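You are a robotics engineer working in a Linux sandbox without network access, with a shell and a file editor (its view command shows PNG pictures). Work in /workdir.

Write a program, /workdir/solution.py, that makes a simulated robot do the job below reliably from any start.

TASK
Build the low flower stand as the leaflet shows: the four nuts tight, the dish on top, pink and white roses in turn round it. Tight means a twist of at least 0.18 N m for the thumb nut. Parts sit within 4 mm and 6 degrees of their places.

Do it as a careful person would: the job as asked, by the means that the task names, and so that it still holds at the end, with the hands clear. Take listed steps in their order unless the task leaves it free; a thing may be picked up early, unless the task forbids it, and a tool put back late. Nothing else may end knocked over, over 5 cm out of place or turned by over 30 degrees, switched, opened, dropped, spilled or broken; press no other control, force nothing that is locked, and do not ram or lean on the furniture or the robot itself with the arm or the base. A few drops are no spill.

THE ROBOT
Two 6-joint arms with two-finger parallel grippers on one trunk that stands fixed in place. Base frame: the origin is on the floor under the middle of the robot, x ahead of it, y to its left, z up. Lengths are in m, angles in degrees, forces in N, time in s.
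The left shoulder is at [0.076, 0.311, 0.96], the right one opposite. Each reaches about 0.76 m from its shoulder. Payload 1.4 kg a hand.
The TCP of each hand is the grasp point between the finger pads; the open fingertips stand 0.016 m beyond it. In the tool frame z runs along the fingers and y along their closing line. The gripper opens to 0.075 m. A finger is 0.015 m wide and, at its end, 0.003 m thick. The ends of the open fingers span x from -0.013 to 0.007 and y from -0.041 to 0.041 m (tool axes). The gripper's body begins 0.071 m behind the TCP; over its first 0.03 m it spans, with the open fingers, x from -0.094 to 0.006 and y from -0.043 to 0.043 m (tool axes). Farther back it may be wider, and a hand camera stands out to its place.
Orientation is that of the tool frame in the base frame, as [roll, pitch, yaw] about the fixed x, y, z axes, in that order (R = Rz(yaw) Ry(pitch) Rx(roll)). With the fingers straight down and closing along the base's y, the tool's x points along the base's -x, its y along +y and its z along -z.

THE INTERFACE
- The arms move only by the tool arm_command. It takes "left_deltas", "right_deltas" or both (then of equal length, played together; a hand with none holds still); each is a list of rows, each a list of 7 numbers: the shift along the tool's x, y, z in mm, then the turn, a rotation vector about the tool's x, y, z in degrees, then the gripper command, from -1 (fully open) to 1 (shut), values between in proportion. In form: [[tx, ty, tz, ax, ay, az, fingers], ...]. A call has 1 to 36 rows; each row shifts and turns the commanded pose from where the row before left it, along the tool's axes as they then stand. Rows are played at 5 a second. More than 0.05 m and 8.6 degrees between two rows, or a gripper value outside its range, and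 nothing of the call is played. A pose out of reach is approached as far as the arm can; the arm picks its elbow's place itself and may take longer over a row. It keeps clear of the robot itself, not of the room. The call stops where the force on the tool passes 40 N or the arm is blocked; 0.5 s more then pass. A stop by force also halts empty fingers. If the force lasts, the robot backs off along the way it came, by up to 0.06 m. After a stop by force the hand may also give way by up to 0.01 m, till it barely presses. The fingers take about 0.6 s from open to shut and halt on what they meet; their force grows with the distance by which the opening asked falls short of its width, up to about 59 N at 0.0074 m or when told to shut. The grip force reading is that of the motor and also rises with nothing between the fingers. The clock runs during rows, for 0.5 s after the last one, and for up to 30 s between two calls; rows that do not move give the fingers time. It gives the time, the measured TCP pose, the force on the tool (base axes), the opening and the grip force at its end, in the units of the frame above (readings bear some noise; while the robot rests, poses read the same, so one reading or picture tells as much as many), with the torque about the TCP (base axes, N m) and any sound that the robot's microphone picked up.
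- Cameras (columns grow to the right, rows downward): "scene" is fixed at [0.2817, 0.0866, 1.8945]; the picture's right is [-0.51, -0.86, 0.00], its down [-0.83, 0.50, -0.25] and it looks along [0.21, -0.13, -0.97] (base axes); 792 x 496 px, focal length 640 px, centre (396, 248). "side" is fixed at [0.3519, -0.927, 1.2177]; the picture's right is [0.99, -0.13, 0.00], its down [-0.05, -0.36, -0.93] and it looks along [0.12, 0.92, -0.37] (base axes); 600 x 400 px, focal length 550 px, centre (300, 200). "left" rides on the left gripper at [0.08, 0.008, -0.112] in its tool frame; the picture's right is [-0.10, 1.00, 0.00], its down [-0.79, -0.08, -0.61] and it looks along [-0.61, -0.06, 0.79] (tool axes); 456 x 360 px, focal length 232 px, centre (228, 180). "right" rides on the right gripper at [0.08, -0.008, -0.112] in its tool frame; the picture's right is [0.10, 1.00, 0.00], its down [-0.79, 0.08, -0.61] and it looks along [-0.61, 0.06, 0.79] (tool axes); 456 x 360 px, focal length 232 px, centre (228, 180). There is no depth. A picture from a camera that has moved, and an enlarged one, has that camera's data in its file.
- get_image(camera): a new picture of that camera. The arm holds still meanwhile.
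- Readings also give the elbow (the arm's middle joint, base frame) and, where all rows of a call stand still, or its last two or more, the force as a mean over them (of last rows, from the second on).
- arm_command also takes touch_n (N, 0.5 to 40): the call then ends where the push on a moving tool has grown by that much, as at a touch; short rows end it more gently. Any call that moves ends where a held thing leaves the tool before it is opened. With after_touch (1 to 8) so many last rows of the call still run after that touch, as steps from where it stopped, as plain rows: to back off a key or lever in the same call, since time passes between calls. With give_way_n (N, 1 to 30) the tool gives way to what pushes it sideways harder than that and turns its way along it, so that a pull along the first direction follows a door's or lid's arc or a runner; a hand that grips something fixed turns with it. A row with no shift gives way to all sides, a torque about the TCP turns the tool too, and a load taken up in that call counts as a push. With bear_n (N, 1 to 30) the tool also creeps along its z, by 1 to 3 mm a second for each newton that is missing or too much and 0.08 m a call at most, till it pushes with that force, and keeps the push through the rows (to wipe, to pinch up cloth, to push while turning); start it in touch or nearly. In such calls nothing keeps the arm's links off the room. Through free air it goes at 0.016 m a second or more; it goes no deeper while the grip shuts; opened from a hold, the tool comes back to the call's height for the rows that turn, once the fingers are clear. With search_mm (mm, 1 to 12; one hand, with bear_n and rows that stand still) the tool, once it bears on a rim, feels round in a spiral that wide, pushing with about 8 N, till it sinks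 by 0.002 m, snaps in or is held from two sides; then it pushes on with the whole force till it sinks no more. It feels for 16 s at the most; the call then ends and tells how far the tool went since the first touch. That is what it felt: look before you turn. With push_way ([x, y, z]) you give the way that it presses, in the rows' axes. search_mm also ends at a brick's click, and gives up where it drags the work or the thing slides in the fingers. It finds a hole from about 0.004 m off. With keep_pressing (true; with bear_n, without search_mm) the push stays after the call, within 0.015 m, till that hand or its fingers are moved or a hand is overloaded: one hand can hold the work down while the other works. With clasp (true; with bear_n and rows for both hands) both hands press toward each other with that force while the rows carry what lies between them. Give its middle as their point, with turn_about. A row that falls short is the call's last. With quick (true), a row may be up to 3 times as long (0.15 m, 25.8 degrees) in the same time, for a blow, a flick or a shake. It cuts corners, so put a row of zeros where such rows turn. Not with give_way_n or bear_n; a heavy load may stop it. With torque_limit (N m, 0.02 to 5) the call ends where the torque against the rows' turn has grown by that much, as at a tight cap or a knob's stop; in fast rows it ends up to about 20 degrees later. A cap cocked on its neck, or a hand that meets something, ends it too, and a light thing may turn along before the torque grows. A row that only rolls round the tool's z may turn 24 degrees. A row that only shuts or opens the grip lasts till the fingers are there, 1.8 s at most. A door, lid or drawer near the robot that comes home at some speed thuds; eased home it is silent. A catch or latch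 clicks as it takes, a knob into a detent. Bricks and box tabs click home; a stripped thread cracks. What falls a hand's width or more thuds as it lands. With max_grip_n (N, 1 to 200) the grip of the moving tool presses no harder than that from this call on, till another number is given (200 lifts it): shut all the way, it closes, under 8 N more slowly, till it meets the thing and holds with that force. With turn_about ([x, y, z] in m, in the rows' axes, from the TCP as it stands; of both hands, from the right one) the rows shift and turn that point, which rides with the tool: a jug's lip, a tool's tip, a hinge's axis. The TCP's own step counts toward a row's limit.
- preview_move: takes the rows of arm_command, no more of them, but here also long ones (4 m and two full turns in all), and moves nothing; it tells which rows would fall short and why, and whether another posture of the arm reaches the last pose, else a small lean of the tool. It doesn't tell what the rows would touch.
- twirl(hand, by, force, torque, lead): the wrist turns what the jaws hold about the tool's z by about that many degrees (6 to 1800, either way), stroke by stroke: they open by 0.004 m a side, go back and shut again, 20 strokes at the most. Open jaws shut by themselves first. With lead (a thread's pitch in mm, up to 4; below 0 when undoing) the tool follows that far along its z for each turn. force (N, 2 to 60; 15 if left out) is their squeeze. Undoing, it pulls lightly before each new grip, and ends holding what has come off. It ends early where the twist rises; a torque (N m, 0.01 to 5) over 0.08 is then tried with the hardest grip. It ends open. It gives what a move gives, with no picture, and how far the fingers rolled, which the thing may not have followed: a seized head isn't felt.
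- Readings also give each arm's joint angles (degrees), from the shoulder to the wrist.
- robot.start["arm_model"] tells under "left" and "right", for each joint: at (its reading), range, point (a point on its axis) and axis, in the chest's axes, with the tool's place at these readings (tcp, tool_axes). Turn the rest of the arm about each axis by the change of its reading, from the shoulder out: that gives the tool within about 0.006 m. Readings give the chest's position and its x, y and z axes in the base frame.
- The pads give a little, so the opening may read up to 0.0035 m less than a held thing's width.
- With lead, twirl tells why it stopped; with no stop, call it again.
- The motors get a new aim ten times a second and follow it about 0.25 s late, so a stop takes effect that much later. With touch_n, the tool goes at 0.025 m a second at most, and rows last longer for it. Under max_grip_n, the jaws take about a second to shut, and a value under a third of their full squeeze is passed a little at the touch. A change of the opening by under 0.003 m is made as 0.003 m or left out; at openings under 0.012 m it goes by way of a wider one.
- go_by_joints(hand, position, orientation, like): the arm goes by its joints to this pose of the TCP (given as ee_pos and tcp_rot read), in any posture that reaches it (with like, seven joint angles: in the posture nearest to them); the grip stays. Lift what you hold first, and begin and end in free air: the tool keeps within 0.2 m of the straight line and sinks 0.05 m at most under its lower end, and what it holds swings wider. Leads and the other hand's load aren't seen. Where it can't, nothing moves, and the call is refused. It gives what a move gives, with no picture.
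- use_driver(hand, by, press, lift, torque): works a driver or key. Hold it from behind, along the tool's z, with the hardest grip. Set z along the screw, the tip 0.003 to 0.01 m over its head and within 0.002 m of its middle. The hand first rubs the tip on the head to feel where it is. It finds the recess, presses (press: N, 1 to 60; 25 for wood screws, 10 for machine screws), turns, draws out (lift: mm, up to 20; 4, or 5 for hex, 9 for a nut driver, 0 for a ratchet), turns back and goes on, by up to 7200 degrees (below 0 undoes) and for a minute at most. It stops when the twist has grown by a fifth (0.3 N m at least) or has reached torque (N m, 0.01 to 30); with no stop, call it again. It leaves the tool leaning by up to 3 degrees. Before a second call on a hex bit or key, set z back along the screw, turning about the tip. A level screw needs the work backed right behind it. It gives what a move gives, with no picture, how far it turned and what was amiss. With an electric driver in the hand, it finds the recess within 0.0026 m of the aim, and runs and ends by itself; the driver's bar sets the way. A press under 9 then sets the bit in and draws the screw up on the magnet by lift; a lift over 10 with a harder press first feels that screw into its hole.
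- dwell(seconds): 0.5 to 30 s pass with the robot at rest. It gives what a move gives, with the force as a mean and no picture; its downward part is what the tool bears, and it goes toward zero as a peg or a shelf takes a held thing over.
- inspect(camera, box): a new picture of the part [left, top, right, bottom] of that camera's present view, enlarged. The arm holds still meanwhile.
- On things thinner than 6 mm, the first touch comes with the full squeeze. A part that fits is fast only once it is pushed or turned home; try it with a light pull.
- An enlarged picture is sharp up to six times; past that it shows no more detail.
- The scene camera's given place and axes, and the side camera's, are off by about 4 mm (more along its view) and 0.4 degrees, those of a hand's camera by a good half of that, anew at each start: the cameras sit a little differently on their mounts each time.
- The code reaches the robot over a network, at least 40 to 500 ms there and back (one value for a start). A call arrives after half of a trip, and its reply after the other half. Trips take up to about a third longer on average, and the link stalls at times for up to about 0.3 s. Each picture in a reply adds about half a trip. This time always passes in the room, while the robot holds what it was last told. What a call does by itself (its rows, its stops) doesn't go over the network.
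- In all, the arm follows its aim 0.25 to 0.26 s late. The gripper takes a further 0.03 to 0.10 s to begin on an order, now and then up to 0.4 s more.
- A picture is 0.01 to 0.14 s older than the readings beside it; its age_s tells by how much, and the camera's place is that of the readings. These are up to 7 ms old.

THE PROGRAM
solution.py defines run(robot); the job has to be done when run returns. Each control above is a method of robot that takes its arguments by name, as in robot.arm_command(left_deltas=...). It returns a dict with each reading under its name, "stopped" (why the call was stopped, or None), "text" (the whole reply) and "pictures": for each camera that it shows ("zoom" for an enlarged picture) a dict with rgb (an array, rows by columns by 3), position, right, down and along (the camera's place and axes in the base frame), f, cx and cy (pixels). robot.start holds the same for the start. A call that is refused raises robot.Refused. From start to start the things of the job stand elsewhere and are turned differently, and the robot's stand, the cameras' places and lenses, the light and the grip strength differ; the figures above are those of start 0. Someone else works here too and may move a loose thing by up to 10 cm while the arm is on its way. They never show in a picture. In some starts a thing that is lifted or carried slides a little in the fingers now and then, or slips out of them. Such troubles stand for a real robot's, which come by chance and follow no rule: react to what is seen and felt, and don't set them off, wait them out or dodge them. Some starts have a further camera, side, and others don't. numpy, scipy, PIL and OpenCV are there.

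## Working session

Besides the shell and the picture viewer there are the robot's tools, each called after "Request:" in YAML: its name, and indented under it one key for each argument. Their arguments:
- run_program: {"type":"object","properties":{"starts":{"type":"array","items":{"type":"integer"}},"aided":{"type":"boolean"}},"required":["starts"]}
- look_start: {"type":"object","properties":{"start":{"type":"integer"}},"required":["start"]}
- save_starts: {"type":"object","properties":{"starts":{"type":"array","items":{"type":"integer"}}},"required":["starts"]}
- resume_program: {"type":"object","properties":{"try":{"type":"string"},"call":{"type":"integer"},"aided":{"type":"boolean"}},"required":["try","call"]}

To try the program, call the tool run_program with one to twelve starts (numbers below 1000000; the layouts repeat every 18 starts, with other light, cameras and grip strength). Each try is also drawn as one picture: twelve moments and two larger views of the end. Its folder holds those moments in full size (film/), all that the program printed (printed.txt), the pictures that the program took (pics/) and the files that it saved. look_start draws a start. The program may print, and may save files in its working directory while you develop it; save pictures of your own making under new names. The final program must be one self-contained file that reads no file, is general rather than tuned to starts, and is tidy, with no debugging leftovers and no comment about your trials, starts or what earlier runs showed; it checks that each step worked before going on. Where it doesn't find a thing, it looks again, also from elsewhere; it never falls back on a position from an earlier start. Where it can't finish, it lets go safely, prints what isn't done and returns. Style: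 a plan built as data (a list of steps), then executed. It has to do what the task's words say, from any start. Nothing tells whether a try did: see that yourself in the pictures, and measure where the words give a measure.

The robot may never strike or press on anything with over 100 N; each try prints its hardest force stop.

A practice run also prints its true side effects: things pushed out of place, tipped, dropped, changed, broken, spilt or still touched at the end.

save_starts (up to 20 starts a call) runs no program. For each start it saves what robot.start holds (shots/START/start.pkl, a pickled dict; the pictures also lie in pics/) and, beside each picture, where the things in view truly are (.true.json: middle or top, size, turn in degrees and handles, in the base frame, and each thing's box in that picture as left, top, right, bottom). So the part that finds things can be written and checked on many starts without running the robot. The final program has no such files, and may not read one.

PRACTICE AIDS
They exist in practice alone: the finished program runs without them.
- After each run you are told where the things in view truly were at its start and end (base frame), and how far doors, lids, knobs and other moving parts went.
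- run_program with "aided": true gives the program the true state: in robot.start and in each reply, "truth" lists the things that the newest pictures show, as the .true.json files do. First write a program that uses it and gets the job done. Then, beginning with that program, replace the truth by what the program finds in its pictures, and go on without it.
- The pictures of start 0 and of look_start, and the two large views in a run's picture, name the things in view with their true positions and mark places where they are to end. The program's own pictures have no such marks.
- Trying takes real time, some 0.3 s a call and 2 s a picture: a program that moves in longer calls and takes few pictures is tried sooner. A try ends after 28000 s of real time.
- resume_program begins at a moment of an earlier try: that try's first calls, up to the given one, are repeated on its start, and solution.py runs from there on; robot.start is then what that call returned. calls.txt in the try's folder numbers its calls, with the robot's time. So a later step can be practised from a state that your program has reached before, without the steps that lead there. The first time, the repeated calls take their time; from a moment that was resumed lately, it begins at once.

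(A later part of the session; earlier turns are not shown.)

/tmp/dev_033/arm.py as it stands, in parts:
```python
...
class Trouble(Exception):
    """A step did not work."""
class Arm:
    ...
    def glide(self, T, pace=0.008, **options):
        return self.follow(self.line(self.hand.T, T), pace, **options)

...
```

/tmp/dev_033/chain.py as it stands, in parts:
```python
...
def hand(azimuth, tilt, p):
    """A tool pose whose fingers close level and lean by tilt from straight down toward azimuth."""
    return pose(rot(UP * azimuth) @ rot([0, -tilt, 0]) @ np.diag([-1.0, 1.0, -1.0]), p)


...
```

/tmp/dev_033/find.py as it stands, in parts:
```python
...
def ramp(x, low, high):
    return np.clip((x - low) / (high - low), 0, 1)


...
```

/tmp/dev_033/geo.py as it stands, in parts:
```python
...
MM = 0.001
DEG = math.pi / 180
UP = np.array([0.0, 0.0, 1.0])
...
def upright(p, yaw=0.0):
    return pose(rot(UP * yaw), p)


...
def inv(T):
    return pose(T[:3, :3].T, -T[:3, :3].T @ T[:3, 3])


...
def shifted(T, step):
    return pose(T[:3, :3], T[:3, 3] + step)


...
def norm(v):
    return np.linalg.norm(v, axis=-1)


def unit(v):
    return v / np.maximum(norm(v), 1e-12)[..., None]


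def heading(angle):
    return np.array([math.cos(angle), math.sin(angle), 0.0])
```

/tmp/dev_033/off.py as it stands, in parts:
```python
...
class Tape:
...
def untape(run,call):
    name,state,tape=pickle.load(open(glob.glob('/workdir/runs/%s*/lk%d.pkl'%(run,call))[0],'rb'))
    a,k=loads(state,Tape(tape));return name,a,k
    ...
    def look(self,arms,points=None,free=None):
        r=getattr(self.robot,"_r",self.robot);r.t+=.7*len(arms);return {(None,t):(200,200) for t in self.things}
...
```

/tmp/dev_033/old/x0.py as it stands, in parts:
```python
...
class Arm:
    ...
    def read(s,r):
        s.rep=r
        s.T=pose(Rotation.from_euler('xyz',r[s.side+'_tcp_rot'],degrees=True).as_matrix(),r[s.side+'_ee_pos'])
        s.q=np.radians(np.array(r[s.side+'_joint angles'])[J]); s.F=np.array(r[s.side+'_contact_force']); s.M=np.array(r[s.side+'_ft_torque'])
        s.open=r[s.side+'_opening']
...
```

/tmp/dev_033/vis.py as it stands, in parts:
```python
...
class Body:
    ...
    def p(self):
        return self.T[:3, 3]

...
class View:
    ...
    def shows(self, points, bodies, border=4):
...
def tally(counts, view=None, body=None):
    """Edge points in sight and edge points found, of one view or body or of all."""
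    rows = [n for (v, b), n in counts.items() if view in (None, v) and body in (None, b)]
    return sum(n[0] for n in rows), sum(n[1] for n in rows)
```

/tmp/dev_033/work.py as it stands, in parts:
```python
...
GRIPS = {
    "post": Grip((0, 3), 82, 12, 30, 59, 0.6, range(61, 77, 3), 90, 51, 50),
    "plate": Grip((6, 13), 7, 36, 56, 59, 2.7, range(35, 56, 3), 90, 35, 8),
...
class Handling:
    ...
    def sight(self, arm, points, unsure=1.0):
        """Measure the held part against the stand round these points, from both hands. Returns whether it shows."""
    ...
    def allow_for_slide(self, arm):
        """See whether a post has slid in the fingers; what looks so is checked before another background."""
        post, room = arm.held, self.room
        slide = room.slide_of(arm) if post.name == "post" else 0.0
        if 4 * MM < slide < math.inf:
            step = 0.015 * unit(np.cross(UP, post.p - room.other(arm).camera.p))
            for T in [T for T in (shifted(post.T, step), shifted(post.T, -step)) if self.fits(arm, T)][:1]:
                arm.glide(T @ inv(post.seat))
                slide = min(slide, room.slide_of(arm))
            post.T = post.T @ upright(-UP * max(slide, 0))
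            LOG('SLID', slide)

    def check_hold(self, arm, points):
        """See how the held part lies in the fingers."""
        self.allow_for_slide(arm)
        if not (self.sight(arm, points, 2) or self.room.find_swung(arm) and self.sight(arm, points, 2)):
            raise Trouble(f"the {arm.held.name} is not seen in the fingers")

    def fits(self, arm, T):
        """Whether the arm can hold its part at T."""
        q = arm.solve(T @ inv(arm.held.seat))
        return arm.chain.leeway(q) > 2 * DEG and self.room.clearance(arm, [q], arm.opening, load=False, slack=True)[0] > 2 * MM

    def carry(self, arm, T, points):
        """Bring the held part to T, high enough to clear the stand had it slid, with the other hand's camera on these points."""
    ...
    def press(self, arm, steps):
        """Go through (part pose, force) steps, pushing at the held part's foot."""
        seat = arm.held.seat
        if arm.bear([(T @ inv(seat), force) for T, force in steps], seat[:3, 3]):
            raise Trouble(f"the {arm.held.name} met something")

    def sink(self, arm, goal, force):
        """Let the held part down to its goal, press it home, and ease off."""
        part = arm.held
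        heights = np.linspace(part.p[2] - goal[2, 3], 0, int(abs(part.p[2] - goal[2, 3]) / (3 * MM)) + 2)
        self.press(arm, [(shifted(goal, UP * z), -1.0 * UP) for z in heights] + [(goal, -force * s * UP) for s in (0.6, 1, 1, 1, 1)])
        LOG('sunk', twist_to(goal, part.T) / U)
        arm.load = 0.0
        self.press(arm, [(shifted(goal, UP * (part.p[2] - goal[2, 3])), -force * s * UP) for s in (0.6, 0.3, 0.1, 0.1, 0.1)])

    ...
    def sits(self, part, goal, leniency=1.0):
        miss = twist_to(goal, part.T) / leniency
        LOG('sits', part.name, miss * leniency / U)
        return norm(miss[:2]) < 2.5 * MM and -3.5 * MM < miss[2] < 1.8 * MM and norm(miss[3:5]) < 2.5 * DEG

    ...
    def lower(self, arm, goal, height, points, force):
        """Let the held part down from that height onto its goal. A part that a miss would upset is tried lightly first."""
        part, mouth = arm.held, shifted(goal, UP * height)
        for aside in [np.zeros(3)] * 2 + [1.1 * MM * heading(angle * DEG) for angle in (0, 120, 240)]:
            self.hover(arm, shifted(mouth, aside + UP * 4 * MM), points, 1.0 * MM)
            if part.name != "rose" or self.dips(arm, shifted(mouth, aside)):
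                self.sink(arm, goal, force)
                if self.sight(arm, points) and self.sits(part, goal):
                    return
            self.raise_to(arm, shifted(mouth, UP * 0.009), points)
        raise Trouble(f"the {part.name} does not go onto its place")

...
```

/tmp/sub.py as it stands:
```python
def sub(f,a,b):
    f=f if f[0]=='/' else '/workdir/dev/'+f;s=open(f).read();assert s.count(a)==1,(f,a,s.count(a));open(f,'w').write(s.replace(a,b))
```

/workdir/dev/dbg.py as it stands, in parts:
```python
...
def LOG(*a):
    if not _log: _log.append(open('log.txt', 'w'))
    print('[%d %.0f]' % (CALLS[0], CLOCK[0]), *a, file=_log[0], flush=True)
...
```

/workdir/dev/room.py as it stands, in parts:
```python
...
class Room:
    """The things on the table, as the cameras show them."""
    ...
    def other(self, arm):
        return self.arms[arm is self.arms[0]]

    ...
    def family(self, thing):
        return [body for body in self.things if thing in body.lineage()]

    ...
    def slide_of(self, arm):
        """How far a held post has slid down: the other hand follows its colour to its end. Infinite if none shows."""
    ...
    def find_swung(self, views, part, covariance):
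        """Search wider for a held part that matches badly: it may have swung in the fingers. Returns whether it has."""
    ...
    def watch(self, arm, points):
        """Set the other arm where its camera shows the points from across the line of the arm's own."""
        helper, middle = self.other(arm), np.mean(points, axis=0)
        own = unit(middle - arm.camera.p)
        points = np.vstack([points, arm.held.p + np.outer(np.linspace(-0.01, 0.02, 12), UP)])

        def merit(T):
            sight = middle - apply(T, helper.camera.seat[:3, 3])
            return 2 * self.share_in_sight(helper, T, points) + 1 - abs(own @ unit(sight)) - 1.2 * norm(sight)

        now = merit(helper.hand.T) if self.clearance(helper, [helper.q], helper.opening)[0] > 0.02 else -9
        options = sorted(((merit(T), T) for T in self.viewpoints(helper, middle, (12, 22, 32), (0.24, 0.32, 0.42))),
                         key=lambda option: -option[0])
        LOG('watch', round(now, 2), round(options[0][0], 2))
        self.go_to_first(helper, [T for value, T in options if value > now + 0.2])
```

```bash
cd /workdir; sed -n 236,270p dev/room.py; cat dev/dbg.py dev/off.py dev/e10.py dev/e13.py; cat /tmp/sub.py /tmp/u2.py
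```

```text
    def slide_of(self, arm):
        """How far a held post has slid down: the other hand follows its colour to its end. Infinite if none shows."""
        post, helper, seat, depths = arm.held, self.other(arm), arm.held.seat, np.arange(-10, 70, 0.5) * MM
        view, slide = self.view(helper.camera, apply(post.T, [UP * 0.06, -UP * depths[-1]]), 25), math.inf
        if self.lock(helper, view):
            seek(view, post, doubt(2, 0.5, 0.01, 1.5), [post], self.things, view.pixels(6 * MM, post.p))
            axis, across = apply(post.T, np.outer(depths, -UP)), unit(np.cross(post.T[:3, 2], post.p - view.camera.p))
            strip = cv2.blur(view.colours(view.project(axis[:, None] + np.outer(np.linspace(-5, 5, 21) * MM, across))), (1, 4))
            steps = np.percentile(norm(strip[8:] - strip[:-8]) / (strip[:-8].mean(2) + 40), 75, axis=1)
            first = np.argmax(steps > 0.14)
            end = first + np.argmax(steps[first:first + 10]) + 4
            if steps[first] > 0.14 and view.shows(axis[:end], [thing for thing in self.things if thing is not post]).all():
                slide = depths[end]
            LOG('slide', round(depths[end] / MM, 1), round(slide / MM, 1), round(steps[end - 4], 2))
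            if slide > 4 * MM: SHOW('slid', [view], [post], self.things)
        post.seat, helper.hand.T = seat, helper.pose_at(helper.q)
        return slide

    def find_swung(self, views, part, covariance):
        """Search wider for a held part that matches badly: it may have swung in the fingers. Returns whether it has."""
        grasp, seat = part.holder.T, part.seat
        swing = 4 * DEG * np.append(np.cross(grasp[:3, 1], part.p - grasp[:3, 3]), grasp[:3, 1])
        unsure = 2 * covariance + np.outer(swing, swing)
        guesses = [grasp @ pose(rot((0, angle, 0)), np.zeros(3)) @ seat
                   for angle in np.linspace(-42, 42, 2 * int(part.shape.size / (3.5 * MM)) + 1) * DEG]

        def share():
            seen, found = tally(fit(views, [part], self.things, {part: unsure}))
            return found / (seen + 5)

        best = (share() + 0.12, seat)
        shares = [best[0] - 0.12]
        for view in views if best[0] < 0.8 else ():
            part.seat = seat
def overlay(view, targets, bodies, scale=1, flip=False):
    im = cv2.resize(view.rgb.astype(np.uint8), None, fx=scale, fy=scale, interpolation=cv2.INTER_CUBIC)[:, :, ::-1].copy()
    for b in targets:
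        P, W = view.outline(b, bodies)
        if not len(P): continue
        px, n, _, _ = view.trace(b, P, W)
        off, sure = view.find_edges(px, n, 1.0)
        for u, o, s in zip(px, off, sure):
            c = (255, 0, 0) if abs(o) < 1 and s > .2 else (255, 0, 255)
            cv2.circle(im, tuple(int(v) for v in ((u + .5) * scale - .5) * 16), 16, c, -1, cv2.LINE_AA, 4)
    return im[::-1, ::-1] if flip else im
def montage(ims, cols, name):
    h = max(i.shape[0] for i in ims); w = max(i.shape[1] for i in ims)
    W = np.zeros((h * ((len(ims) + cols - 1) // cols), w * cols, 3), np.uint8)
    for k, i in enumerate(ims): W[h * (k // cols):h * (k // cols) + i.shape[0], w * (k % cols):w * (k % cols) + i.shape[1]] = i
    cv2.imwrite(name, W)
import pickle, time
np.set_printoptions(precision=2, suppress=True, linewidth=220)
U = np.array([MM] * 3 + [DEG] * 3)
_log = []; _n = [0]; CALLS = [0]; CLOCK = [0]
def WALL(): LOG('wall', time.strftime('%H:%M:%S'), time.process_time())
def LOG(*a):
    if not _log: _log.append(open('log.txt', 'w'))
    print('[%d %.0f]' % (CALLS[0], CLOCK[0]), *a, file=_log[0], flush=True)
def SHOW(name, views, targets, bodies=None):
    _n[0] += 1
    if not SHOWING[0]: return
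    ims = [overlay(v, targets, targets if bodies is None else bodies, 2 if v.size[0] < 500 else 1, v.size[0] < 500) for v in views]
    montage(ims, min(len(ims), 2 if len(ims) < 5 else 3), 'd%03d_%s.jpg' % (_n[0], name))
class Counted:
    def __init__(s, r): s._r = r; s.start = r.start; s.Refused = r.Refused
    def __getattr__(s, k):
        if k.startswith('_'): raise AttributeError(k)
        def f(**kw):
            CALLS[0] += 1
            r = getattr(s._r, k)(**kw)
            if k in ('inspect', 'get_image'): TAPE.append({n: dict(p, rgb=cv2.imencode('.png', np.asarray(p['rgb']))[1]) for n, p in r['pictures'].items()})
            CLOCK[0] = r.get('clock', CLOCK[0])
            extra = {a: b for a, b in r.items() if not a.startswith(('left_', 'right_', 'chest', 'clock', 'text', 'pictures', 'stopped', 'truth')) and 'allow a turn' not in a and 'times; it' not in a and a != 'taken' and a != 'stops so far'}
            if r.get('stops so far', 0) != STOPS[0] and 'clock' in r: STOPS[0] = r.get('stops so far', 0); LOG('  text', k, r['text'][:300])
            if r.get('stopped') or extra: LOG('  !!', k, r.get('stopped'), extra)
            return r
        return f
KEEP = []; STOPS = [0]; SHOWING = [1]
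def keep(name, view, room):
    KEEP.append(dict(name=name, rgb=view.rgb.astype(np.uint8), f=view.f, cx=view.centre[0] + .5, cy=view.centre[1] + .5, cam=view.camera.T, things=[(t.name, t.T) for t in room.things], hands=[(a.hand.T, a.opening) for a in room.arms]))
    pickle.dump(KEEP, open('keep.pkl', 'wb'))
    cv2.imwrite('k%03d_%s.png' % (len(KEEP), name), view.rgb.astype(np.uint8)[::-1, ::-1, ::-1] if view.size[0] < 500 else view.rgb.astype(np.uint8)[:, :, ::-1])
import io
OWN = ('Builder', 'Work', 'Room', 'Arm', 'Body', 'View', 'Chain', 'Shape', 'Counted')
class _P(pickle.Pickler):
    def persistent_id(s, o):
        if type(o).__name__ in ('Counted', 'Fake'): return 'ROBOT'
        if type(o).__name__ == 'Shape':
            for n, sh in SHAPES.items():
                if sh is o: return 'shape:' + n
        return o.__name__ if isinstance(o, type) and o.__name__ in OWN else None
    def reducer_override(s, o):
        if type(o).__name__ in OWN:
            d = {k: v for k, v in o.__dict__.items() if k not in ('views', 'reply', 'surface')}
            if d.get('earlier') is not None: d['earlier'] = d['earlier'].astype(np.uint8)
            if type(o).__name__ == 'View': d.update(rgb=None, smooth=None, maps=None)
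            return (object.__new__, (type(o),), d)
        return NotImplemented
def dumps(o):
    f = io.BytesIO(); _P(f).dump(o); return f.getvalue()
def loads(b, robot):
    class Un(pickle.Unpickler):
        def persistent_load(s, n): return robot if n == 'ROBOT' else SHAPES[n[6:]] if n.startswith('shape:') else globals()[n]
    return Un(io.BytesIO(b)).load()
def checkpoint(w, note=''):
    open('ck%d.pkl' % CALLS[0], 'wb').write(dumps(w)); LOG('CHECKPOINT', note)
def restore(robot, run, call):
    import glob
    CALLS[0] = call
    return loads(open(glob.glob('/workdir/runs/%s*/ck%d.pkl' % (run, call))[0], 'rb').read(), robot)
TAPE = []
def taped(f):
    def g(*a, **k):
        e = a[0].earlier; a[0].earlier = None; state = dumps((a, k)); a[0].earlier = e; TAPE.clear()
        try: return f(*a, **k)
        finally: pickle.dump((f.__name__, state, list(TAPE)), open('lk%d.pkl' % CALLS[0], 'wb'))
    return g
Room.look = taped(Room.look); Room.slide_of = taped(Room.slide_of)
class Stop(Exception): pass
def go(w,steps,finish=True):
    for name,*step in steps:
        checkpoint(w,name);t=CLOCK[0]
        if w.do(*step): LOG('DONE',name,round(CLOCK[0]-t))
        else:
            LOG('FAILED',name);print('FAILED',name);checkpoint(w,'failed');break
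    for t in w.room.things: t.lost=False
    if finish: w.do(Builder.clear_away)
    checkpoint(w,'end');WALL()
"""offline helpers: exec(open('/workdir/dev/off.py').read())"""
import runpy,os,json,glob,sys
os.chdir('/tmp')
exec(compile(open('/workdir/solution.py').read(),'/workdir/solution.py','exec'))
def start(s): return pickle.load(open('/workdir/shots/%d/start.pkl'%s,'rb'))
class Fake:
    class Refused(Exception): pass
    def __init__(s,st):
        s.start=st;s.t=0;s.op={a:.075 for a in('left','right')};s.width=0;s.rows=0
        s.T={a:pose(Rotation.from_euler('xyz',st[a+'_tcp_rot'],degrees=True).as_matrix(),st[a+'_ee_pos']) for a in('left','right')}
    def reply(s):
        r=dict(clock=s.t,stopped=None,text='',pictures={})
        for a,T in s.T.items(): r.update({a+'_ee_pos':T[:3,3].copy(),a+'_tcp_rot':Rotation.from_matrix(T[:3,:3]).as_euler('xyz',degrees=True),a+'_opening':s.op[a],a+'_contact_force':[0,0,0],a+'_ft_torque':[0,0,0],a+'_gripper_force':0})
        return r
    def arm_command(s,**k):
        for a in s.T:
            for r in k.get(a+'_deltas',[]):
                r=np.array(r);m=3 if k.get("quick") else 1;assert norm(r[:3])<=50*m and norm(r[3:6])<=8.6*m and abs(r[6])<=1
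                s.T[a]=s.T[a]@pose(rot(r[3:6]*DEG),r[:3]*MM);s.t+=.2;s.op[a]=max((1-r[6])/2*.075,s.width)
        s.t+=.8;return s.reply()
    def go_by_joints(s,hand,position,orientation):
        s.T[hand]=pose(Rotation.from_euler('xyz',orientation,degrees=True).as_matrix(),position);s.t+=1;return s.reply()
    def dwell(s,seconds): s.t+=seconds;return s.reply()
    def get_image(s,camera): return dict(pictures=s.start['pictures'])
class Tape:
    def __init__(s,t): s.t=list(t)
    def inspect(s,**k): return dict(pictures={n:dict(p,rgb=cv2.imdecode(p['rgb'],1)) for n,p in s.t.pop(0).items()})
    get_image=inspect
def untape(run,call):
    name,state,tape=pickle.load(open(glob.glob('/workdir/runs/%s*/lk%d.pkl'%(run,call))[0],'rb'))
    a,k=loads(state,Tape(tape));return name,a,k
def layout(s):
    """a Work on a perfect, blind robot, with the things of saved start s"""
    fake=Fake(start(s));w=Builder(Room(fake));room=w.room;f='/tmp/lay%d.pkl'%s
    if not os.path.exists(f):
        v=room.view(room.scene);tr=json.load(open(glob.glob('/workdir/shots/%d/pics/*scene.true.json'%s)[0]))
        tr=tr if isinstance(tr,list) else next(x for x in tr.values() if isinstance(x,list))
        get=lambda n:np.array([t['centre'] for t in tr if n in t['name']]);turn=lambda n:next(t['yaw'] for t in tr if n in t['name'])*DEG
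        def put(n,p,yaw): t=room.add(n);t.T=upright((p[0],p[1],TABLE),yaw);return t
        put('dish',get('dish')[0],turn('dish')+math.pi/2);put('plate',get('plate')[0],turn('plate'));put('post rack',get('post').mean(0),turn('post')+math.pi/2);put('rose rack',get('rose').mean(0),turn('rose'))
        for p in get('nut'): put('nut',p,0)
        b=room.add('base')
        if not room.find(b,v,norm(GRID-[.55,.02])<.07): b.T=upright((.54,0,TABLE));print('base guessed',s)
        while len(room.named('nut'))<4:
            n=room.add('nut')
            if not room.find(n,v): n.T=upright((.3+.06*(len(room.named('nut'))-3),.42,TABLE));print('nut guessed',s)
        if not room.find(room.add('leaflet'),v,(norm(GRID)>norm(b.p[:2]))&(norm(GRID-b.p[:2])<.45)): room.things.pop();print('no leaflet',s)
        pickle.dump([(t.name,t.T) for t in room.things if not t.holder],open(f,'wb'));room.things=[]
    for n,T in pickle.load(open(f,'rb')): room.add(n).T=T
    for i,r in enumerate(room.named('rose')): r.tint='pink' if sum(o.p[0]<r.p[0] for o in room.named('rose') if norm(o.p-r.p)<.065 and abs((inv(r.T)@o.T)[1,3])>.04) else 'white'
    room.map_table(room.view(room.scene))
    w.sockets=sorted(SOCKETS,key=lambda k:-norm(apply(w.base.T,k)[:2]))
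    return w,fake
def blind():
    def look(self,arms,points=None,free=None):
        r=getattr(self.robot,"_r",self.robot);r.t+=.7*len(arms);return {(None,t):(200,200) for t in self.things}
    Room.look=look;Room.find_fingers=lambda s,a:True;Room.slide_of=lambda s,a:0
    Handling.sits=lambda s,p,g,l=1:True
    Arm.bear=lambda s,steps,point,dither=1,**k:s.play([s.solve(shifted(T,UP*f[2]*.0005))+s.offset(s.q) for T,f in steps],**k)
    grip=Handling.grip;R=lambda s:getattr(s.room.robot,"_r",s.room.robot)
    def gr(self,arm,part,g): R(self).width=(GRIPS[part.name].width-.5)*MM;grip(self,arm,part,g)
    Handling.grip=gr
    tg=Builder.tighten
    Builder.tighten=lambda s,a,p:tg(s,a,p[:4]) or True
    Builder.nut_height=lambda s,a,n,p:n.p[2]-p[2,3]
    def review(s):
        s.park_both()
        for t in s.things:
            if t.lost:
                t.lost=False;l=min(RESTS[t.name][:2],key=lambda l:abs(l-lean_of(t.T)/DEG));b=math.atan2(t.T[1,2],t.T[0,2]) if l else yaw_of(t.T)
                t.T=t.shape.rested(rot(UP*b)@rot((0,l*DEG,0)),np.append(apply(t.T,t.shape.bounds[0])[:2],TABLE))
    Room.review=review
    Arm.offset=lambda s,q,force=0:s.trim
def run(robot):
    robot=Counted(robot);WALL()
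    go(Builder(Room(robot)),PLAN)
def run(robot):
    robot=Counted(robot);WALL()
    r0=restore(robot,'030_start43',26).room;L=r0.lenses[r0.scene]
    r0.map_table(View(dict(rgb=cv2.imread('/workdir/runs/030_start43/pics/009_scene.png')[:,:,::-1],f=L.f,cx=L.centre[0]+.5,cy=L.centre[1]+.5),r0.scene,[]))
    w=restore(robot,'030_start43',941);room=w.room
    room.earlier=room.earlier[0].astype(np.float32);room.tabletop=r0.tabletop
    LOG([np.sqrt(np.trace(a.hand_doubt()[:3,:3])) for a in room.arms+r0.arms])
    go(w,PLAN[-5:-3],False)
def sub(f,a,b):
    f=f if f[0]=='/' else '/workdir/dev/'+f;s=open(f).read();assert s.count(a)==1,(f,a,s.count(a));open(f,'w').write(s.replace(a,b))
exec(open('/workdir/dev/off.py').read())
os.makedirs('/tmp/o2',exist_ok=True);os.chdir('/tmp/o2');[os.remove(f) for f in glob.glob('d*.jpg')]
for run,c in [('033_start64',c) for c in (693,699,703,706,719,762,765)]+[('033_start58',c) for c in (803,806,819,832)]+[('033_start62',c) for c in (141,144,162,166,192,280)]:
    name,a,k=untape(run,c);LOG(run,c);t=time.time()
    getattr(Room,name)(*a,**k);LOG('t',round(time.time()-t,1))
print(''.join(l for l in open('log.txt') if 'lock' not in l and '  stand' not in l))
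```

```bash
cd /workdir; cat dev/geo.py dev/vis.py; ls; ls tries 2>/dev/null | tail -15
```

```text
import collections
import contextlib
import copy
import functools
import itertools
import math

import cv2
import numpy as np
from scipy.linalg import block_diag
from scipy.spatial import ConvexHull, KDTree
from scipy.spatial.transform import Rotation

MM = 0.001
DEG = math.pi / 180
UP = np.array([0.0, 0.0, 1.0])


# ---------------------------------------------------------------- poses

def rot(vector):
    return cv2.Rodrigues(np.asarray(vector, float))[0]


def rotvec(R):
    sine = np.array([R[2, 1] - R[1, 2], R[0, 2] - R[2, 0], R[1, 0] - R[0, 1]]) / 2
    size, cosine = math.sqrt(sine @ sine), (R[0, 0] + R[1, 1] + R[2, 2] - 1) / 2
    if cosine < -0.9:
        return Rotation.from_matrix(R).as_rotvec()
    return sine * (math.atan2(size, cosine) / size if size > 1e-9 else 1.0)


def pose(R, p):
    T = np.eye(4)
    T[:3, :3], T[:3, 3] = R, p
    return T


def upright(p, yaw=0.0):
    return pose(rot(UP * yaw), p)


def spun(T, degrees):
    return T @ upright((0, 0, 0), degrees * DEG)


def inv(T):
    return pose(T[:3, :3].T, -T[:3, :3].T @ T[:3, 3])


def apply(T, points):
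    return np.asarray(points, float) @ T[:3, :3].T + T[:3, 3]


def shifted(T, step):
    return pose(T[:3, :3], T[:3, 3] + step)


def nudged(T, twist):
    """T shifted by twist[:3] and turned about its own origin by twist[3:], in base axes."""
    return pose(rot(twist[3:]) @ T[:3, :3], T[:3, 3] + twist[:3])


def twist_to(A, B):
    return np.concatenate([B[:3, 3] - A[:3, 3], rotvec(B[:3, :3] @ A[:3, :3].T)])


def yaw_of(T):
    return math.atan2(T[1, 0], T[0, 0])


def lean_of(T):
    return math.acos(min(1.0, T[2, 2]))


def wrap(angle, period=2 * math.pi):
    return (angle + period / 2) % period - period / 2


def norm(v):
    return np.linalg.norm(v, axis=-1)


def unit(v):
    return v / np.maximum(norm(v), 1e-12)[..., None]


def heading(angle):
    return np.array([math.cos(angle), math.sin(angle), 0.0])


# ---------------------------------------------------------------- shapes

CORNERS = [(1, 1), (-1, 1), (-1, -1), (1, -1)]
FACETS = unit(np.array([way for way in itertools.product((-1.0, 0.0, 1.0), repeat=3) if any(way)]))


class Shape:
    """Edges that a camera can see, and convex lumps that hide edges and stand in the way."""

    def __init__(self):
        self.lines, self.rings, self.skins, self.lumps, self.hulls = [], [], [], [], []

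    def lump(self, corners):
        corners = np.asarray(corners, float)
        planes = np.unique(ConvexHull(corners).equations.round(7), axis=0)
        middle = (corners.min(0) + corners.max(0)) / 2
        self.lumps.append((planes, middle, norm(corners - middle).max()))
        self.hulls.append(corners[ConvexHull(corners).simplices])
        return self

    def ball(self, middle, radius):
        self.lumps.append((np.column_stack([FACETS, -FACETS @ middle - radius]), middle, 1.15 * radius))
        return self

    def square(self, x, y, z, half_x, half_y):
        corners = [np.array([x + a * half_x, y + b * half_y, z]) for a, b in CORNERS]
        self.lines += [(corners[i - 1], corners[i]) for i in range(4)]
        return corners

    def box(self, x, y, half_x, half_y, low, high):
        below, above = (self.square(x, y, z, half_x, half_y) for z in (low, high))
        self.lines += list(zip(below, above))
        return self.lump(below + above)

    def ring(self, x, y, z, radius):
        self.rings.append((np.array([x, y, z]), radius))
        return self

    def lathe(self, profile, x=0.0, y=0.0, outline=True):
        """A convex solid of revolution; the profile lists (radius, height) from below."""
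        if outline:
            self.skins += [(np.array([x, y, 0.0]), a, b) for a, b in zip(profile, profile[1:])]
        angles = np.arange(16) * math.pi / 8
        return self.lump([(x + r * math.cos(a), y + r * math.sin(a), z) for r, z in profile for a in angles])

    def edges(self, eye, step):
        """Points on the edges as seen from eye, about step apart, and their directions."""
        points, ways = [np.zeros((0, 3))], [np.zeros((0, 3))]

        def spread(length, least=2):
            n = int(np.clip(round(length / step), least, 48))
            return (np.arange(n) + 0.5) / n

        for a, b in self.lines:
            s = 0.1 + 0.8 * spread(math.dist(a, b))
            points.append(a + s[:, None] * (b - a))
            ways.append(np.tile(b - a, (len(s), 1)))
        for middle, radius in self.rings:
            s = 2 * math.pi * spread(2 * math.pi * radius, 10)
            points.append(middle + radius * np.stack([np.cos(s), np.sin(s), 0 * s], 1))
            ways.append(np.stack([-np.sin(s), np.cos(s), 0 * s], 1))
        for middle, (r0, z0), (r1, z1) in self.skins:
            e = eye - middle
            cosine = (r0 + (r1 - r0) * (e[2] - z0) / (z1 - z0)) / max(math.hypot(e[0], e[1]), 1e-6)
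            if abs(cosine) < 1:
                s = spread(math.hypot(r1 - r0, z1 - z0), 1)
                for sign in (1, -1):
                    out = heading(math.atan2(e[1], e[0]) + sign * math.acos(cosine))
                    a, b = middle + r0 * out + z0 * UP, middle + r1 * out + z1 * UP
                    points.append(a + s[:, None] * (b - a))
                    ways.append(np.tile(b - a, (len(s), 1)))
        return np.vstack(points), unit(np.vstack(ways))

    def bounds(self):
        """A ball round all the lumps."""
        corners = np.array([middle + sign * radius for _, middle, radius in self.lumps for sign in (1, -1)])
        centre = (corners.min(0) + corners.max(0)) / 2
        return centre, max(math.dist(middle, centre) + radius for _, middle, radius in self.lumps)

    def surface(self):
        """Points all over the lumps, the closer together the smaller the lump."""
        points = []
        for triangles, (_, _, radius) in zip(self.hulls, self.lumps):
            step = np.clip(radius / 4, 5 * MM, 11 * MM)
            spread = [triangles.reshape(-1, 3)]
            for triangle in triangles:
                n = int(norm(triangle - np.roll(triangle, 1, 0)).max() / step) + 1
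                spread.append(np.array([(i, j, n - i - j) for i in range(n + 1) for j in range(n + 1 - i)]) @ triangle / n)
            spread = np.vstack(spread)
            points.append(spread[np.unique(np.round(spread / step), axis=0, return_index=True)[1]])
        return np.vstack(points)

    def size(self):
        """How far the shape reaches from its middle."""
        return norm(self.surface - (self.surface.min(0) + self.surface.max(0)) / 2).max()

    def rested(self, R, p):
        """The pose with these axes in which the shape has its middle over p, and its lowest point level with p."""
        points = self.surface @ R.T
        return pose(R, p - np.append((points.min(0) + points.max(0))[:2] / 2, points[:, 2].min()))

    def hides(self, points, eye, margin=-0.15 * MM):
        hidden = np.zeros(len(points), bool)
        rays = eye - points
        lengths = (rays * rays).sum(1)
        for planes, middle, radius in self.lumps:
            along = np.clip(((middle - points) * rays).sum(1) / lengths, 0, 1)
            near = np.flatnonzero(~hidden & (norm(points + along[:, None] * rays - middle) < radius + abs(margin)))
            if len(near):
                height = points[near] @ planes[:, :3].T + planes[:, 3] - margin
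                rate = rays[near] @ planes[:, :3].T
                t = -height / np.where(np.abs(rate) < 1e-12, 1e-12, rate)
                enter = np.where(rate < 0, t, 0).max(1)
                leave = np.where(rate >= 0, t, 1).min(1)
                hidden[near] = np.maximum(enter, 0) < np.minimum(leave, 1)
        return hidden

    def clearance(self, points, beyond):
        """A lower bound of each point's distance from the lumps; a rough one past beyond."""
        gap = np.full(len(points), 1.0)
        for planes, middle, radius in self.lumps:
            rough = norm(points - middle) - radius
            near = rough < beyond
            if near.any():
                rough[near] = np.maximum(rough[near], (points[near] @ planes[:, :3].T + planes[:, 3]).max(1))
            gap = np.minimum(gap, rough)
        return gap


class Body:
    """A shape at a pose. With a holder it rides on that body."""

    tint, lost = None, False

    def __init__(self, name, shape, T, holder=None, margin=-0.15 * MM):
        self.name, self.shape, self.holder, self.margin = name, shape, holder, margin
        self.T = T

    @property
    def T(self):
        return self.seat if self.holder is None else self.holder.T @ self.seat

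    @T.setter
    def T(self, T):
        self.seat = T if self.holder is None else inv(self.holder.T) @ T

    @property
    def p(self):
        return self.T[:3, 3]

    def ride(self, holder):
        T, self.holder = self.T, holder
        self.T = T

    def lineage(self):
        return [self] + (self.holder.lineage() if self.holder else [])


# ---------------------------------------------------------------- pictures

PAD = 120


def camera_pose(picture):
    u, _, v = np.linalg.svd(np.column_stack([picture["right"], picture["down"], picture["along"]]))
    return pose(u @ v, picture["position"])


class View:
    """One picture. Its camera is a Body, shared by all pictures taken from that very place."""

    def __init__(self, picture, camera, screens=()):
        self.rgb = np.asarray(picture["rgb"], np.float32)
        self.smooth = cv2.GaussianBlur(self.rgb, (0, 0), 0.7)
        self.f, self.centre = picture["f"], np.array([picture["cx"], picture["cy"]]) - 0.5
        self.size = np.array(self.rgb.shape[1::-1])
        self.camera, self.screens, self.maps = camera, list(screens), None

    def project(self, points):
        c = apply(inv(self.camera.T), points)
        return self.centre + self.f * c[..., :2] / np.maximum(c[..., 2:], 1e-3)

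    def pixels(self, length, point):
        """How many pixels a length at that point spans."""
        return length * self.f / norm(point - self.camera.p)

    def ray(self, pixel):
        flat = (np.asarray(pixel, float) - self.centre) / self.f
        return np.concatenate([flat, np.ones_like(flat[..., :1])], -1) @ self.camera.T[:3, :3].T

    def on_level(self, pixel, z):
        ray = self.ray(pixel)
        return self.camera.p + ray * (z - self.camera.p[2]) / ray[..., 2:]

    def colours(self, pixels):
        pixels = np.asarray(pixels, np.float32)
        grid = pixels.reshape(pixels.shape[0], -1, 2)
        found = cv2.remap(self.smooth, grid[..., 0], grid[..., 1], cv2.INTER_CUBIC, borderMode=cv2.BORDER_REPLICATE)
        return found.reshape(*pixels.shape[:-1], 3)

    def shows(self, points, bodies, border=4):
        pixels = self.project(points)
        seen = np.all((pixels > border) & (pixels < self.size - 1 - border), 1)
        seen &= (points - self.camera.p) @ self.camera.T[:3, 2] > 0.02
        for body in itertools.chain(bodies, self.screens):
            if seen.any():
                back = inv(body.T)
                seen[seen] = ~body.shape.hides(apply(back, points[seen]), apply(back, self.camera.p), body.margin)
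        return seen

    def outline(self, body, bodies, spacing=6.0):
        """The visible edge points of a body and their directions, in the body's frame."""
        eye = apply(inv(body.T), self.camera.p)
        points, ways = body.shape.edges(eye, spacing * max(norm(eye), 0.1) / self.f)
        keep = norm(np.cross(ways, unit(points - eye))) > 0.15
        keep[keep] = self.shows(apply(body.T, points[keep]), bodies)
        return points[keep], ways[keep]

    def trace(self, body, points, ways):
        """Pixels and edge normals of such points, and how a shift of each point moves its edge."""
        R = self.camera.T[:3, :3]
        world = apply(body.T, points)
        c = (world - self.camera.p) @ R
        flat = c[:, :2] / c[:, 2:]
        d = ways @ body.T[:3, :3].T @ R
        along = unit(d[:, :2] - flat * d[:, 2:])
        normals = along[:, ::-1] * [1, -1]
        slope = np.column_stack([normals, -(normals * flat).sum(1)]) * (self.f / c[:, 2:]) @ R.T
        return self.centre + self.f * flat, normals, world, slope

    def find_edges(self, pixels, normals, reach):
        """For each pixel, how far along its normal the likeliest edge lies, and how sure that is."""
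        offsets = np.arange(-int(2 * reach) - 3, int(2 * reach) + 4) * 1.0
        sideways = np.array([-1.5, 0, 1.5])[None, None, :, None] * (normals[:, ::-1] * [1, -1])[:, None, None]
        profile = self.colours(pixels[:, None, None] + offsets[None, :, None, None] * normals[:, None, None]
                               + sideways).mean(2)
        steep = norm(profile[:, 2:] - profile[:, :-2]) / 2
        before, here, after = steep[:, :-2], steep[:, 1:-1], steep[:, 2:]
        where = offsets[2:-2] + 0.5 * (before - after) / np.minimum(before - 2 * here + after, -1e-6)
        sure = here ** 2 / (here ** 2 + 6.0 ** 2) * ((here >= before) & (here > after) & (here > 2.5))
        best = np.argmax(sure * np.exp(-0.5 * (where / reach) ** 2) * (1 + here / 100), 1)
        rows = np.arange(len(pixels))
        return np.where(sure[rows, best] > 0, where[rows, best], 99.0), sure[rows, best]

    def edge_maps(self):
        """For twelve directions, how much each pixel looks like an edge with that normal."""
        if self.maps is None:
            dx, dy = (cv2.Sobel(self.smooth, cv2.CV_32F, *d, scale=1 / 8) for d in ((1, 0), (0, 1)))
            xx, xy, yy = (dx * dx).sum(2), (dx * dy).sum(2), (dy * dy).sum(2)
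            self.maps = []
            for k in range(12):
                c, s = math.cos(k * math.pi / 12), math.sin(k * math.pi / 12)
                power = np.maximum(c * c * xx + 2 * c * s * xy + s * s * yy, 0)
                fits = power / (power + 8.0 ** 2) * (power / (xx + yy + 1e-3)) ** 3
                fits = cv2.GaussianBlur(fits, (0, 0), 0.8) - 0.7 * cv2.GaussianBlur(fits, (0, 0), 4.0)
                self.maps.append(np.pad(fits, PAD))
        return self.maps

    def best_shift(self, pixels, normals, reach):
        """The shift of up to reach pixels that lays these edges best on the picture's, and its score."""
        reach = int(min(reach, PAD - 20))
        maps = self.edge_maps()
        bins = np.round(np.arctan2(normals[:, 1], normals[:, 0]) * 12 / math.pi).astype(int) % 12
        score = np.zeros((2 * reach + 1, 2 * reach + 1), np.float32)
        corners = np.clip(np.round(pixels), -19, self.size + 18).astype(int) + PAD - reach
        for k, (x, y) in zip(bins, corners):
            score += maps[k][y:y + 2 * reach + 1, x:x + 2 * reach + 1]
        y, x = np.mgrid[-reach:reach + 1, -reach:reach + 1]
        score *= 1 - 0.15 * (x ** 2 + y ** 2) / reach ** 2
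        best = np.unravel_index(np.argmax(score), score.shape)
        return np.array([x[best], y[best]], float), float(score[best])


def doubt(shift, turn, height=None, lean=None):
    """The covariance of a pose in base axes, from standard deviations in mm and degrees."""
    height, lean = shift if height is None else height, turn if lean is None else lean
    return np.diag([shift * MM, shift * MM, height * MM, lean * DEG, lean * DEG, turn * DEG]) ** 2


def fit(views, targets, bodies, free, reaches=(4, 3, 2, 1.5, 1.2, 1.0), first=None):
    """Move the free bodies till the targets' edges lie on those in the views.

    free maps each to the doubt of its first seat. Returns, for each view and target, how many
    edge points are in sight and how many of them were found.
    """
    slots = {body: slice(6 * i, 6 * i + 6) for i, body in enumerate(free)}
    first = first or {body: body.seat for body in free}
    trust = block_diag(*[np.linalg.inv(covariance) for covariance in free.values()])
    for turn, reach in enumerate(reaches):
        if turn % 2 == 0:
            outlines = {(v, b): v.outline(b, bodies) for v in views for b in targets}
        matches = []
        for (view, body), (points, ways) in outlines.items():
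            if len(points):
                pixels, normals, _, _ = view.trace(body, points, ways)
                offsets, sure = view.find_edges(pixels, normals, reach)
                matches.append((view, body, points, ways, pixels + offsets[:, None] * normals, sure))
        for _ in range(2):
            H = trust.copy()
            g = trust @ np.concatenate([twist_to(body.T, body.T @ inv(body.seat) @ first[body]) for body in free])
            counts = {}
            for view, body, points, ways, found, sure in matches:
                pixels, normals, world, slope = view.trace(body, points, ways)
                error = ((found - pixels) * normals).sum(1)
                weight = sure / (1 + (error / (0.5 * reach)) ** 2) ** 2 / 0.7 ** 2
                A = np.zeros((len(points), len(trust)))
                for movers, sign in ((body.lineage(), 1), (view.camera.lineage(), -1)):
                    for mover in filter(slots.get, movers):
                        A[:, slots[mover]] += sign * np.hstack([slope, np.cross(world - mover.p, slope)])
                H += A.T @ (A * weight[:, None])
                g += A.T @ (weight * error)
                counts[view, body] = (len(points), int(((np.abs(error) < 1.0) & (sure > 0.2)).sum()))
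            step = np.linalg.solve(H, g)
            for body, slot in slots.items():
                body.T = nudged(body.T, step[slot])
    covariance = np.linalg.inv(H)
    for body, slot in slots.items():
        body.doubt = covariance[slot, slot]
    return counts


def seek(view, mover, covariance, targets, bodies, reach, guesses=None, tries=1):
    """Move one body till the targets lie on their edges, which may be up to reach pixels from a guess."""
    first, centre, found = mover.seat, mover.p, []
    outlines = [(b, *view.outline(b, bodies, 5.0)) for b in targets]
    if sum(len(points) for _, points, _ in outlines) < 8:
        return 0, 0
    for mover.T in guesses or [mover.T]:
        traces = [view.trace(*outline) for outline in outlines]
        pixels, normals, world = (np.vstack([t[i] for t in traces]) for i in range(3))
        shift, score = view.best_shift(pixels, normals, reach)
        point, sign = world.mean(0), -1 if mover in view.camera.lineage() else 1
        slopes = (view.project(point + MM * np.eye(3)) - view.project(point)).T / MM
        A = sign * np.hstack([slopes, np.cross(point - centre, slopes)])
        found.append((score, nudged(mover.T, covariance @ A.T @ np.linalg.solve(A @ covariance @ A.T + np.eye(2), shift))))
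    results = []
    for _, mover.T in sorted(found, key=lambda f: -f[0])[:tries]:
        counts = fit([view], targets, bodies, {mover: covariance}, (3, 2.5, 2, 1.5, 1.2, 1), {mover: first})
        results.append((tally(counts), mover.seat, mover.doubt))
    count, mover.seat, mover.doubt = max(results, key=lambda r: r[0][1])
    return count


def tally(counts, view=None, body=None):
    """Edge points in sight and edge points found, of one view or body or of all."""
    rows = [n for (v, b), n in counts.items() if view in (None, v) and body in (None, b)]
    return sum(n[0] for n in rows), sum(n[1] for n in rows)
dev
mk.sh
mont.py
pics
runs
shots
solution.py
start0
```

```bash
cd /workdir; cat > /tmp/ed1.py <<'EOF'
exec(open('/tmp/sub.py').read())
sub('work.py','''        if not (self.sight(arm, points, 2) or self.room.find_swung(arm) and self.sight(arm, points, 2)):
''','''        if not (self.sight(arm, points, 2) or self.sight(arm, points, 3)):
''')
sub('work.py','''        """See whether a post has slid in the fingers; what looks so is checked before another background."""
        post, room = arm.held, self.room
        slide = room.slide_of(arm) if post.name == "post" else 0.0
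        if 4 * MM < slide < math.inf:
            step = 0.015 * unit(np.cross(UP, post.p - room.other(arm).camera.p))
            for T in [T for T in (shifted(post.T, step), shifted(post.T, -step)) if self.fits(arm, T)][:1]:
                arm.glide(T @ inv(post.seat))
                slide = min(slide, room.slide_of(arm))
            post.T = post.T @ upright(-UP * max(slide, 0))
            LOG('SLID', slide)
''','''        """See whether a post has slid in the fingers; what looks so is checked before another background."""
        post, room = arm.held, self.room
        slide = room.slide_of(arm) if post.name == "post" else 0.0
        for _ in range(2):
            if slide == math.inf and self.shift(arm, [UP * 0.03, UP * 0.015]):
                slide = room.slide_of(arm)
        if slide == math.inf:
            raise Trouble("the post's foot is not seen to hang free")
        if slide > 4 * MM:
            step = 0.015 * unit(np.cross(UP, post.p - room.other(arm).camera.p))
            if self.shift(arm, [step, -step]):
                slide = min(slide, room.slide_of(arm))
            post.T = post.T @ upright(-UP * max(slide, 0))
            LOG('SLID', slide)

    def shift(self, arm, steps):
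        """Move the held part by the first of these steps that there is room for. Returns whether there is one."""
        for step in steps:
            if self.fits(arm, shifted(arm.held.T, step)):
                arm.glide(shifted(arm.hand.T, step))
                return True
        return False
''')
sub('work.py','range(61, 77, 3), 90, 51, 50)','range(61, 77, 3), 90, 51, 75)')
sub('room.py','np.arange(-10, 70, 0.5) * MM','np.arange(-10, 100, 0.5) * MM')
sub('room.py','view.shows(axis[:end], [thing','view.shows(axis[:end + 8], [thing')
sub('work.py','''        heights = np.linspace(part.p[2] - goal[2, 3], 0, int(abs(part.p[2] - goal[2, 3]) / (3 * MM)) + 2)
        self.press(arm, [(shifted(goal, UP * z), -1.0 * UP) for z in heights] + [(goal, -force * s * UP) for s in (0.6, 1, 1, 1, 1)])
''','''        heights = np.linspace(part.p[2] - goal[2, 3], 0, int(abs(part.p[2] - goal[2, 3]) / (2 * MM)) + 2)
        self.press(arm, [(shifted(goal, UP * z), -UP * ramp(heights[0] - z, 8 * MM, 14 * MM)) for z in heights]
                   + [(goal, -force * s * UP) for s in (0.3, 0.6, 1, 1, 1, 1)])
''')
sub('work.py','''        for aside in [np.zeros(3)] * 2 + [1.1 * MM * heading(angle * DEG) for angle in (0, 120, 240)]:
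''','''        way = (1.1 if part.name == "rose" else 2.2) * MM * unit((part.p - arm.camera.p) * [1, 1, 0])
        for aside in (0 * way, 0 * way, way, -way, np.cross(UP, way), np.cross(way, UP)):
''')
sub('work.py','''                self.sink(arm, goal, force)
                if self.sight(arm, points) and self.sits(part, goal):''','''                self.sink(arm, shifted(goal, aside), force)
                if self.sight(arm, points) and self.sits(part, goal):''')
sub('work.py','return norm(miss[:2]) < 2.5 * MM and -3.5','return norm(miss[:2]) < 4 * MM and -3.5')
sub('room.py','np.linspace(-0.01, 0.02, 12), UP)','np.linspace(-0.01, 0.005, 12), UP)')
EOF
python /tmp/ed1.py; ./mk.sh work.py e10.py; ls runs | tail -14; ls runs/033_start60 | grep -v '^d[0-9]\|^lk' | head -40; cat runs/033_start60/printed.txt | head -20; ls runs/033_start53/lk*.pkl | wc -l; du -sh runs; df -h /workdir | tail -1
```

```text
031_start43
032_start43
033_start53
033_start54
033_start55
033_start56
033_start57
033_start58
033_start59
033_start60
033_start61
033_start62
033_start63
033_start64
calls.txt
ck0.pkl
ck1008.pkl
ck1019.pkl
ck117.pkl
ck163.pkl
ck209.pkl
ck252.pkl
ck28.pkl
ck358.pkl
ck491.pkl
ck604.pkl
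ck695.pkl
ck72.pkl
film
film.png
log.txt
pics
printed.txt
solution.py
Trouble: the nut is not where it was
Trouble: the dish has slipped out of the fingers
Trouble: a dish is nowhere to be seen
Trouble: a dish is nowhere to be seen
Trouble: a dish is nowhere to be seen
Trouble: a dish is nowhere to be seen
Trouble: a dish is nowhere to be seen
Trouble: a dish is nowhere to be seen
Trouble: a dish is nowhere to be seen
FAILED the dish
177
11G	runs
/dev/vda        252G   12G   70G  15% /
```

```bash
cd /workdir; export OMP_NUM_THREADS=1; cat > /tmp/u3.py <<'EOF'
exec(open('/workdir/dev/off.py').read())
import re
tag=sys.argv[1];os.makedirs('/tmp/o'+tag,exist_ok=True);os.chdir('/tmp/o'+tag);SHOWING[0]=0
Room.look=Room.look.__closure__[0].cell_contents;Room.slide_of=Room.slide_of.__closure__[0].cell_contents
for run in sys.argv[2:]:
  run='033_start'+run
  for c in sorted(int(re.findall(r'lk(\d+)',f)[0]) for f in glob.glob('/workdir/runs/%s/lk*.pkl'%run)):
    name,a,k=untape(run,c);CALLS[0]=c
    room=a[0];held=any(x.held for x in room.arms)
    if name=='find_swung': continue
    free=a[3] if len(a)>3 else {}
    gripping=name=='look' and not held and len(a[1])==1 and any(t.name=='rose rack' for t in free)
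    if not (held or gripping): continue
    LOG('>>',run,c,name)
    try: r=getattr(Room,name)(*a,**k)
    except Exception as e: LOG('EXC',repr(e));continue
    if gripping:
        rack=next(t for t in free if t.name=='rose rack');rose=next(t for t in free if t.name=='rose')
        LOG('GRIPTALLY',np.sum([tally(r,body=b) for b in room.family(rack)],0),tally(r,body=rack),tally(r,body=rose))
EOF
(timeout 570 python /tmp/u3.py a 53 55 57 61 > /tmp/ua.txt 2>&1 &) ; timeout 570 python /tmp/u3.py b 54 58 62 63 > /tmp/ub.txt 2>&1; cat /tmp/ua.txt /tmp/ub.txt | tail; grep -c '>>' /tmp/oa/log.txt /tmp/ob/log.txt; grep '>>' /tmp/oa/log.txt | tail -1;  grep '>>' /tmp/ob/log.txt | tail -1
```

```text
/tmp/oa/log.txt:460
/tmp/ob/log.txt:535
[1047 0] >> 033_start61 1047 look
[1082 0] >> 033_start63 1082 look
```

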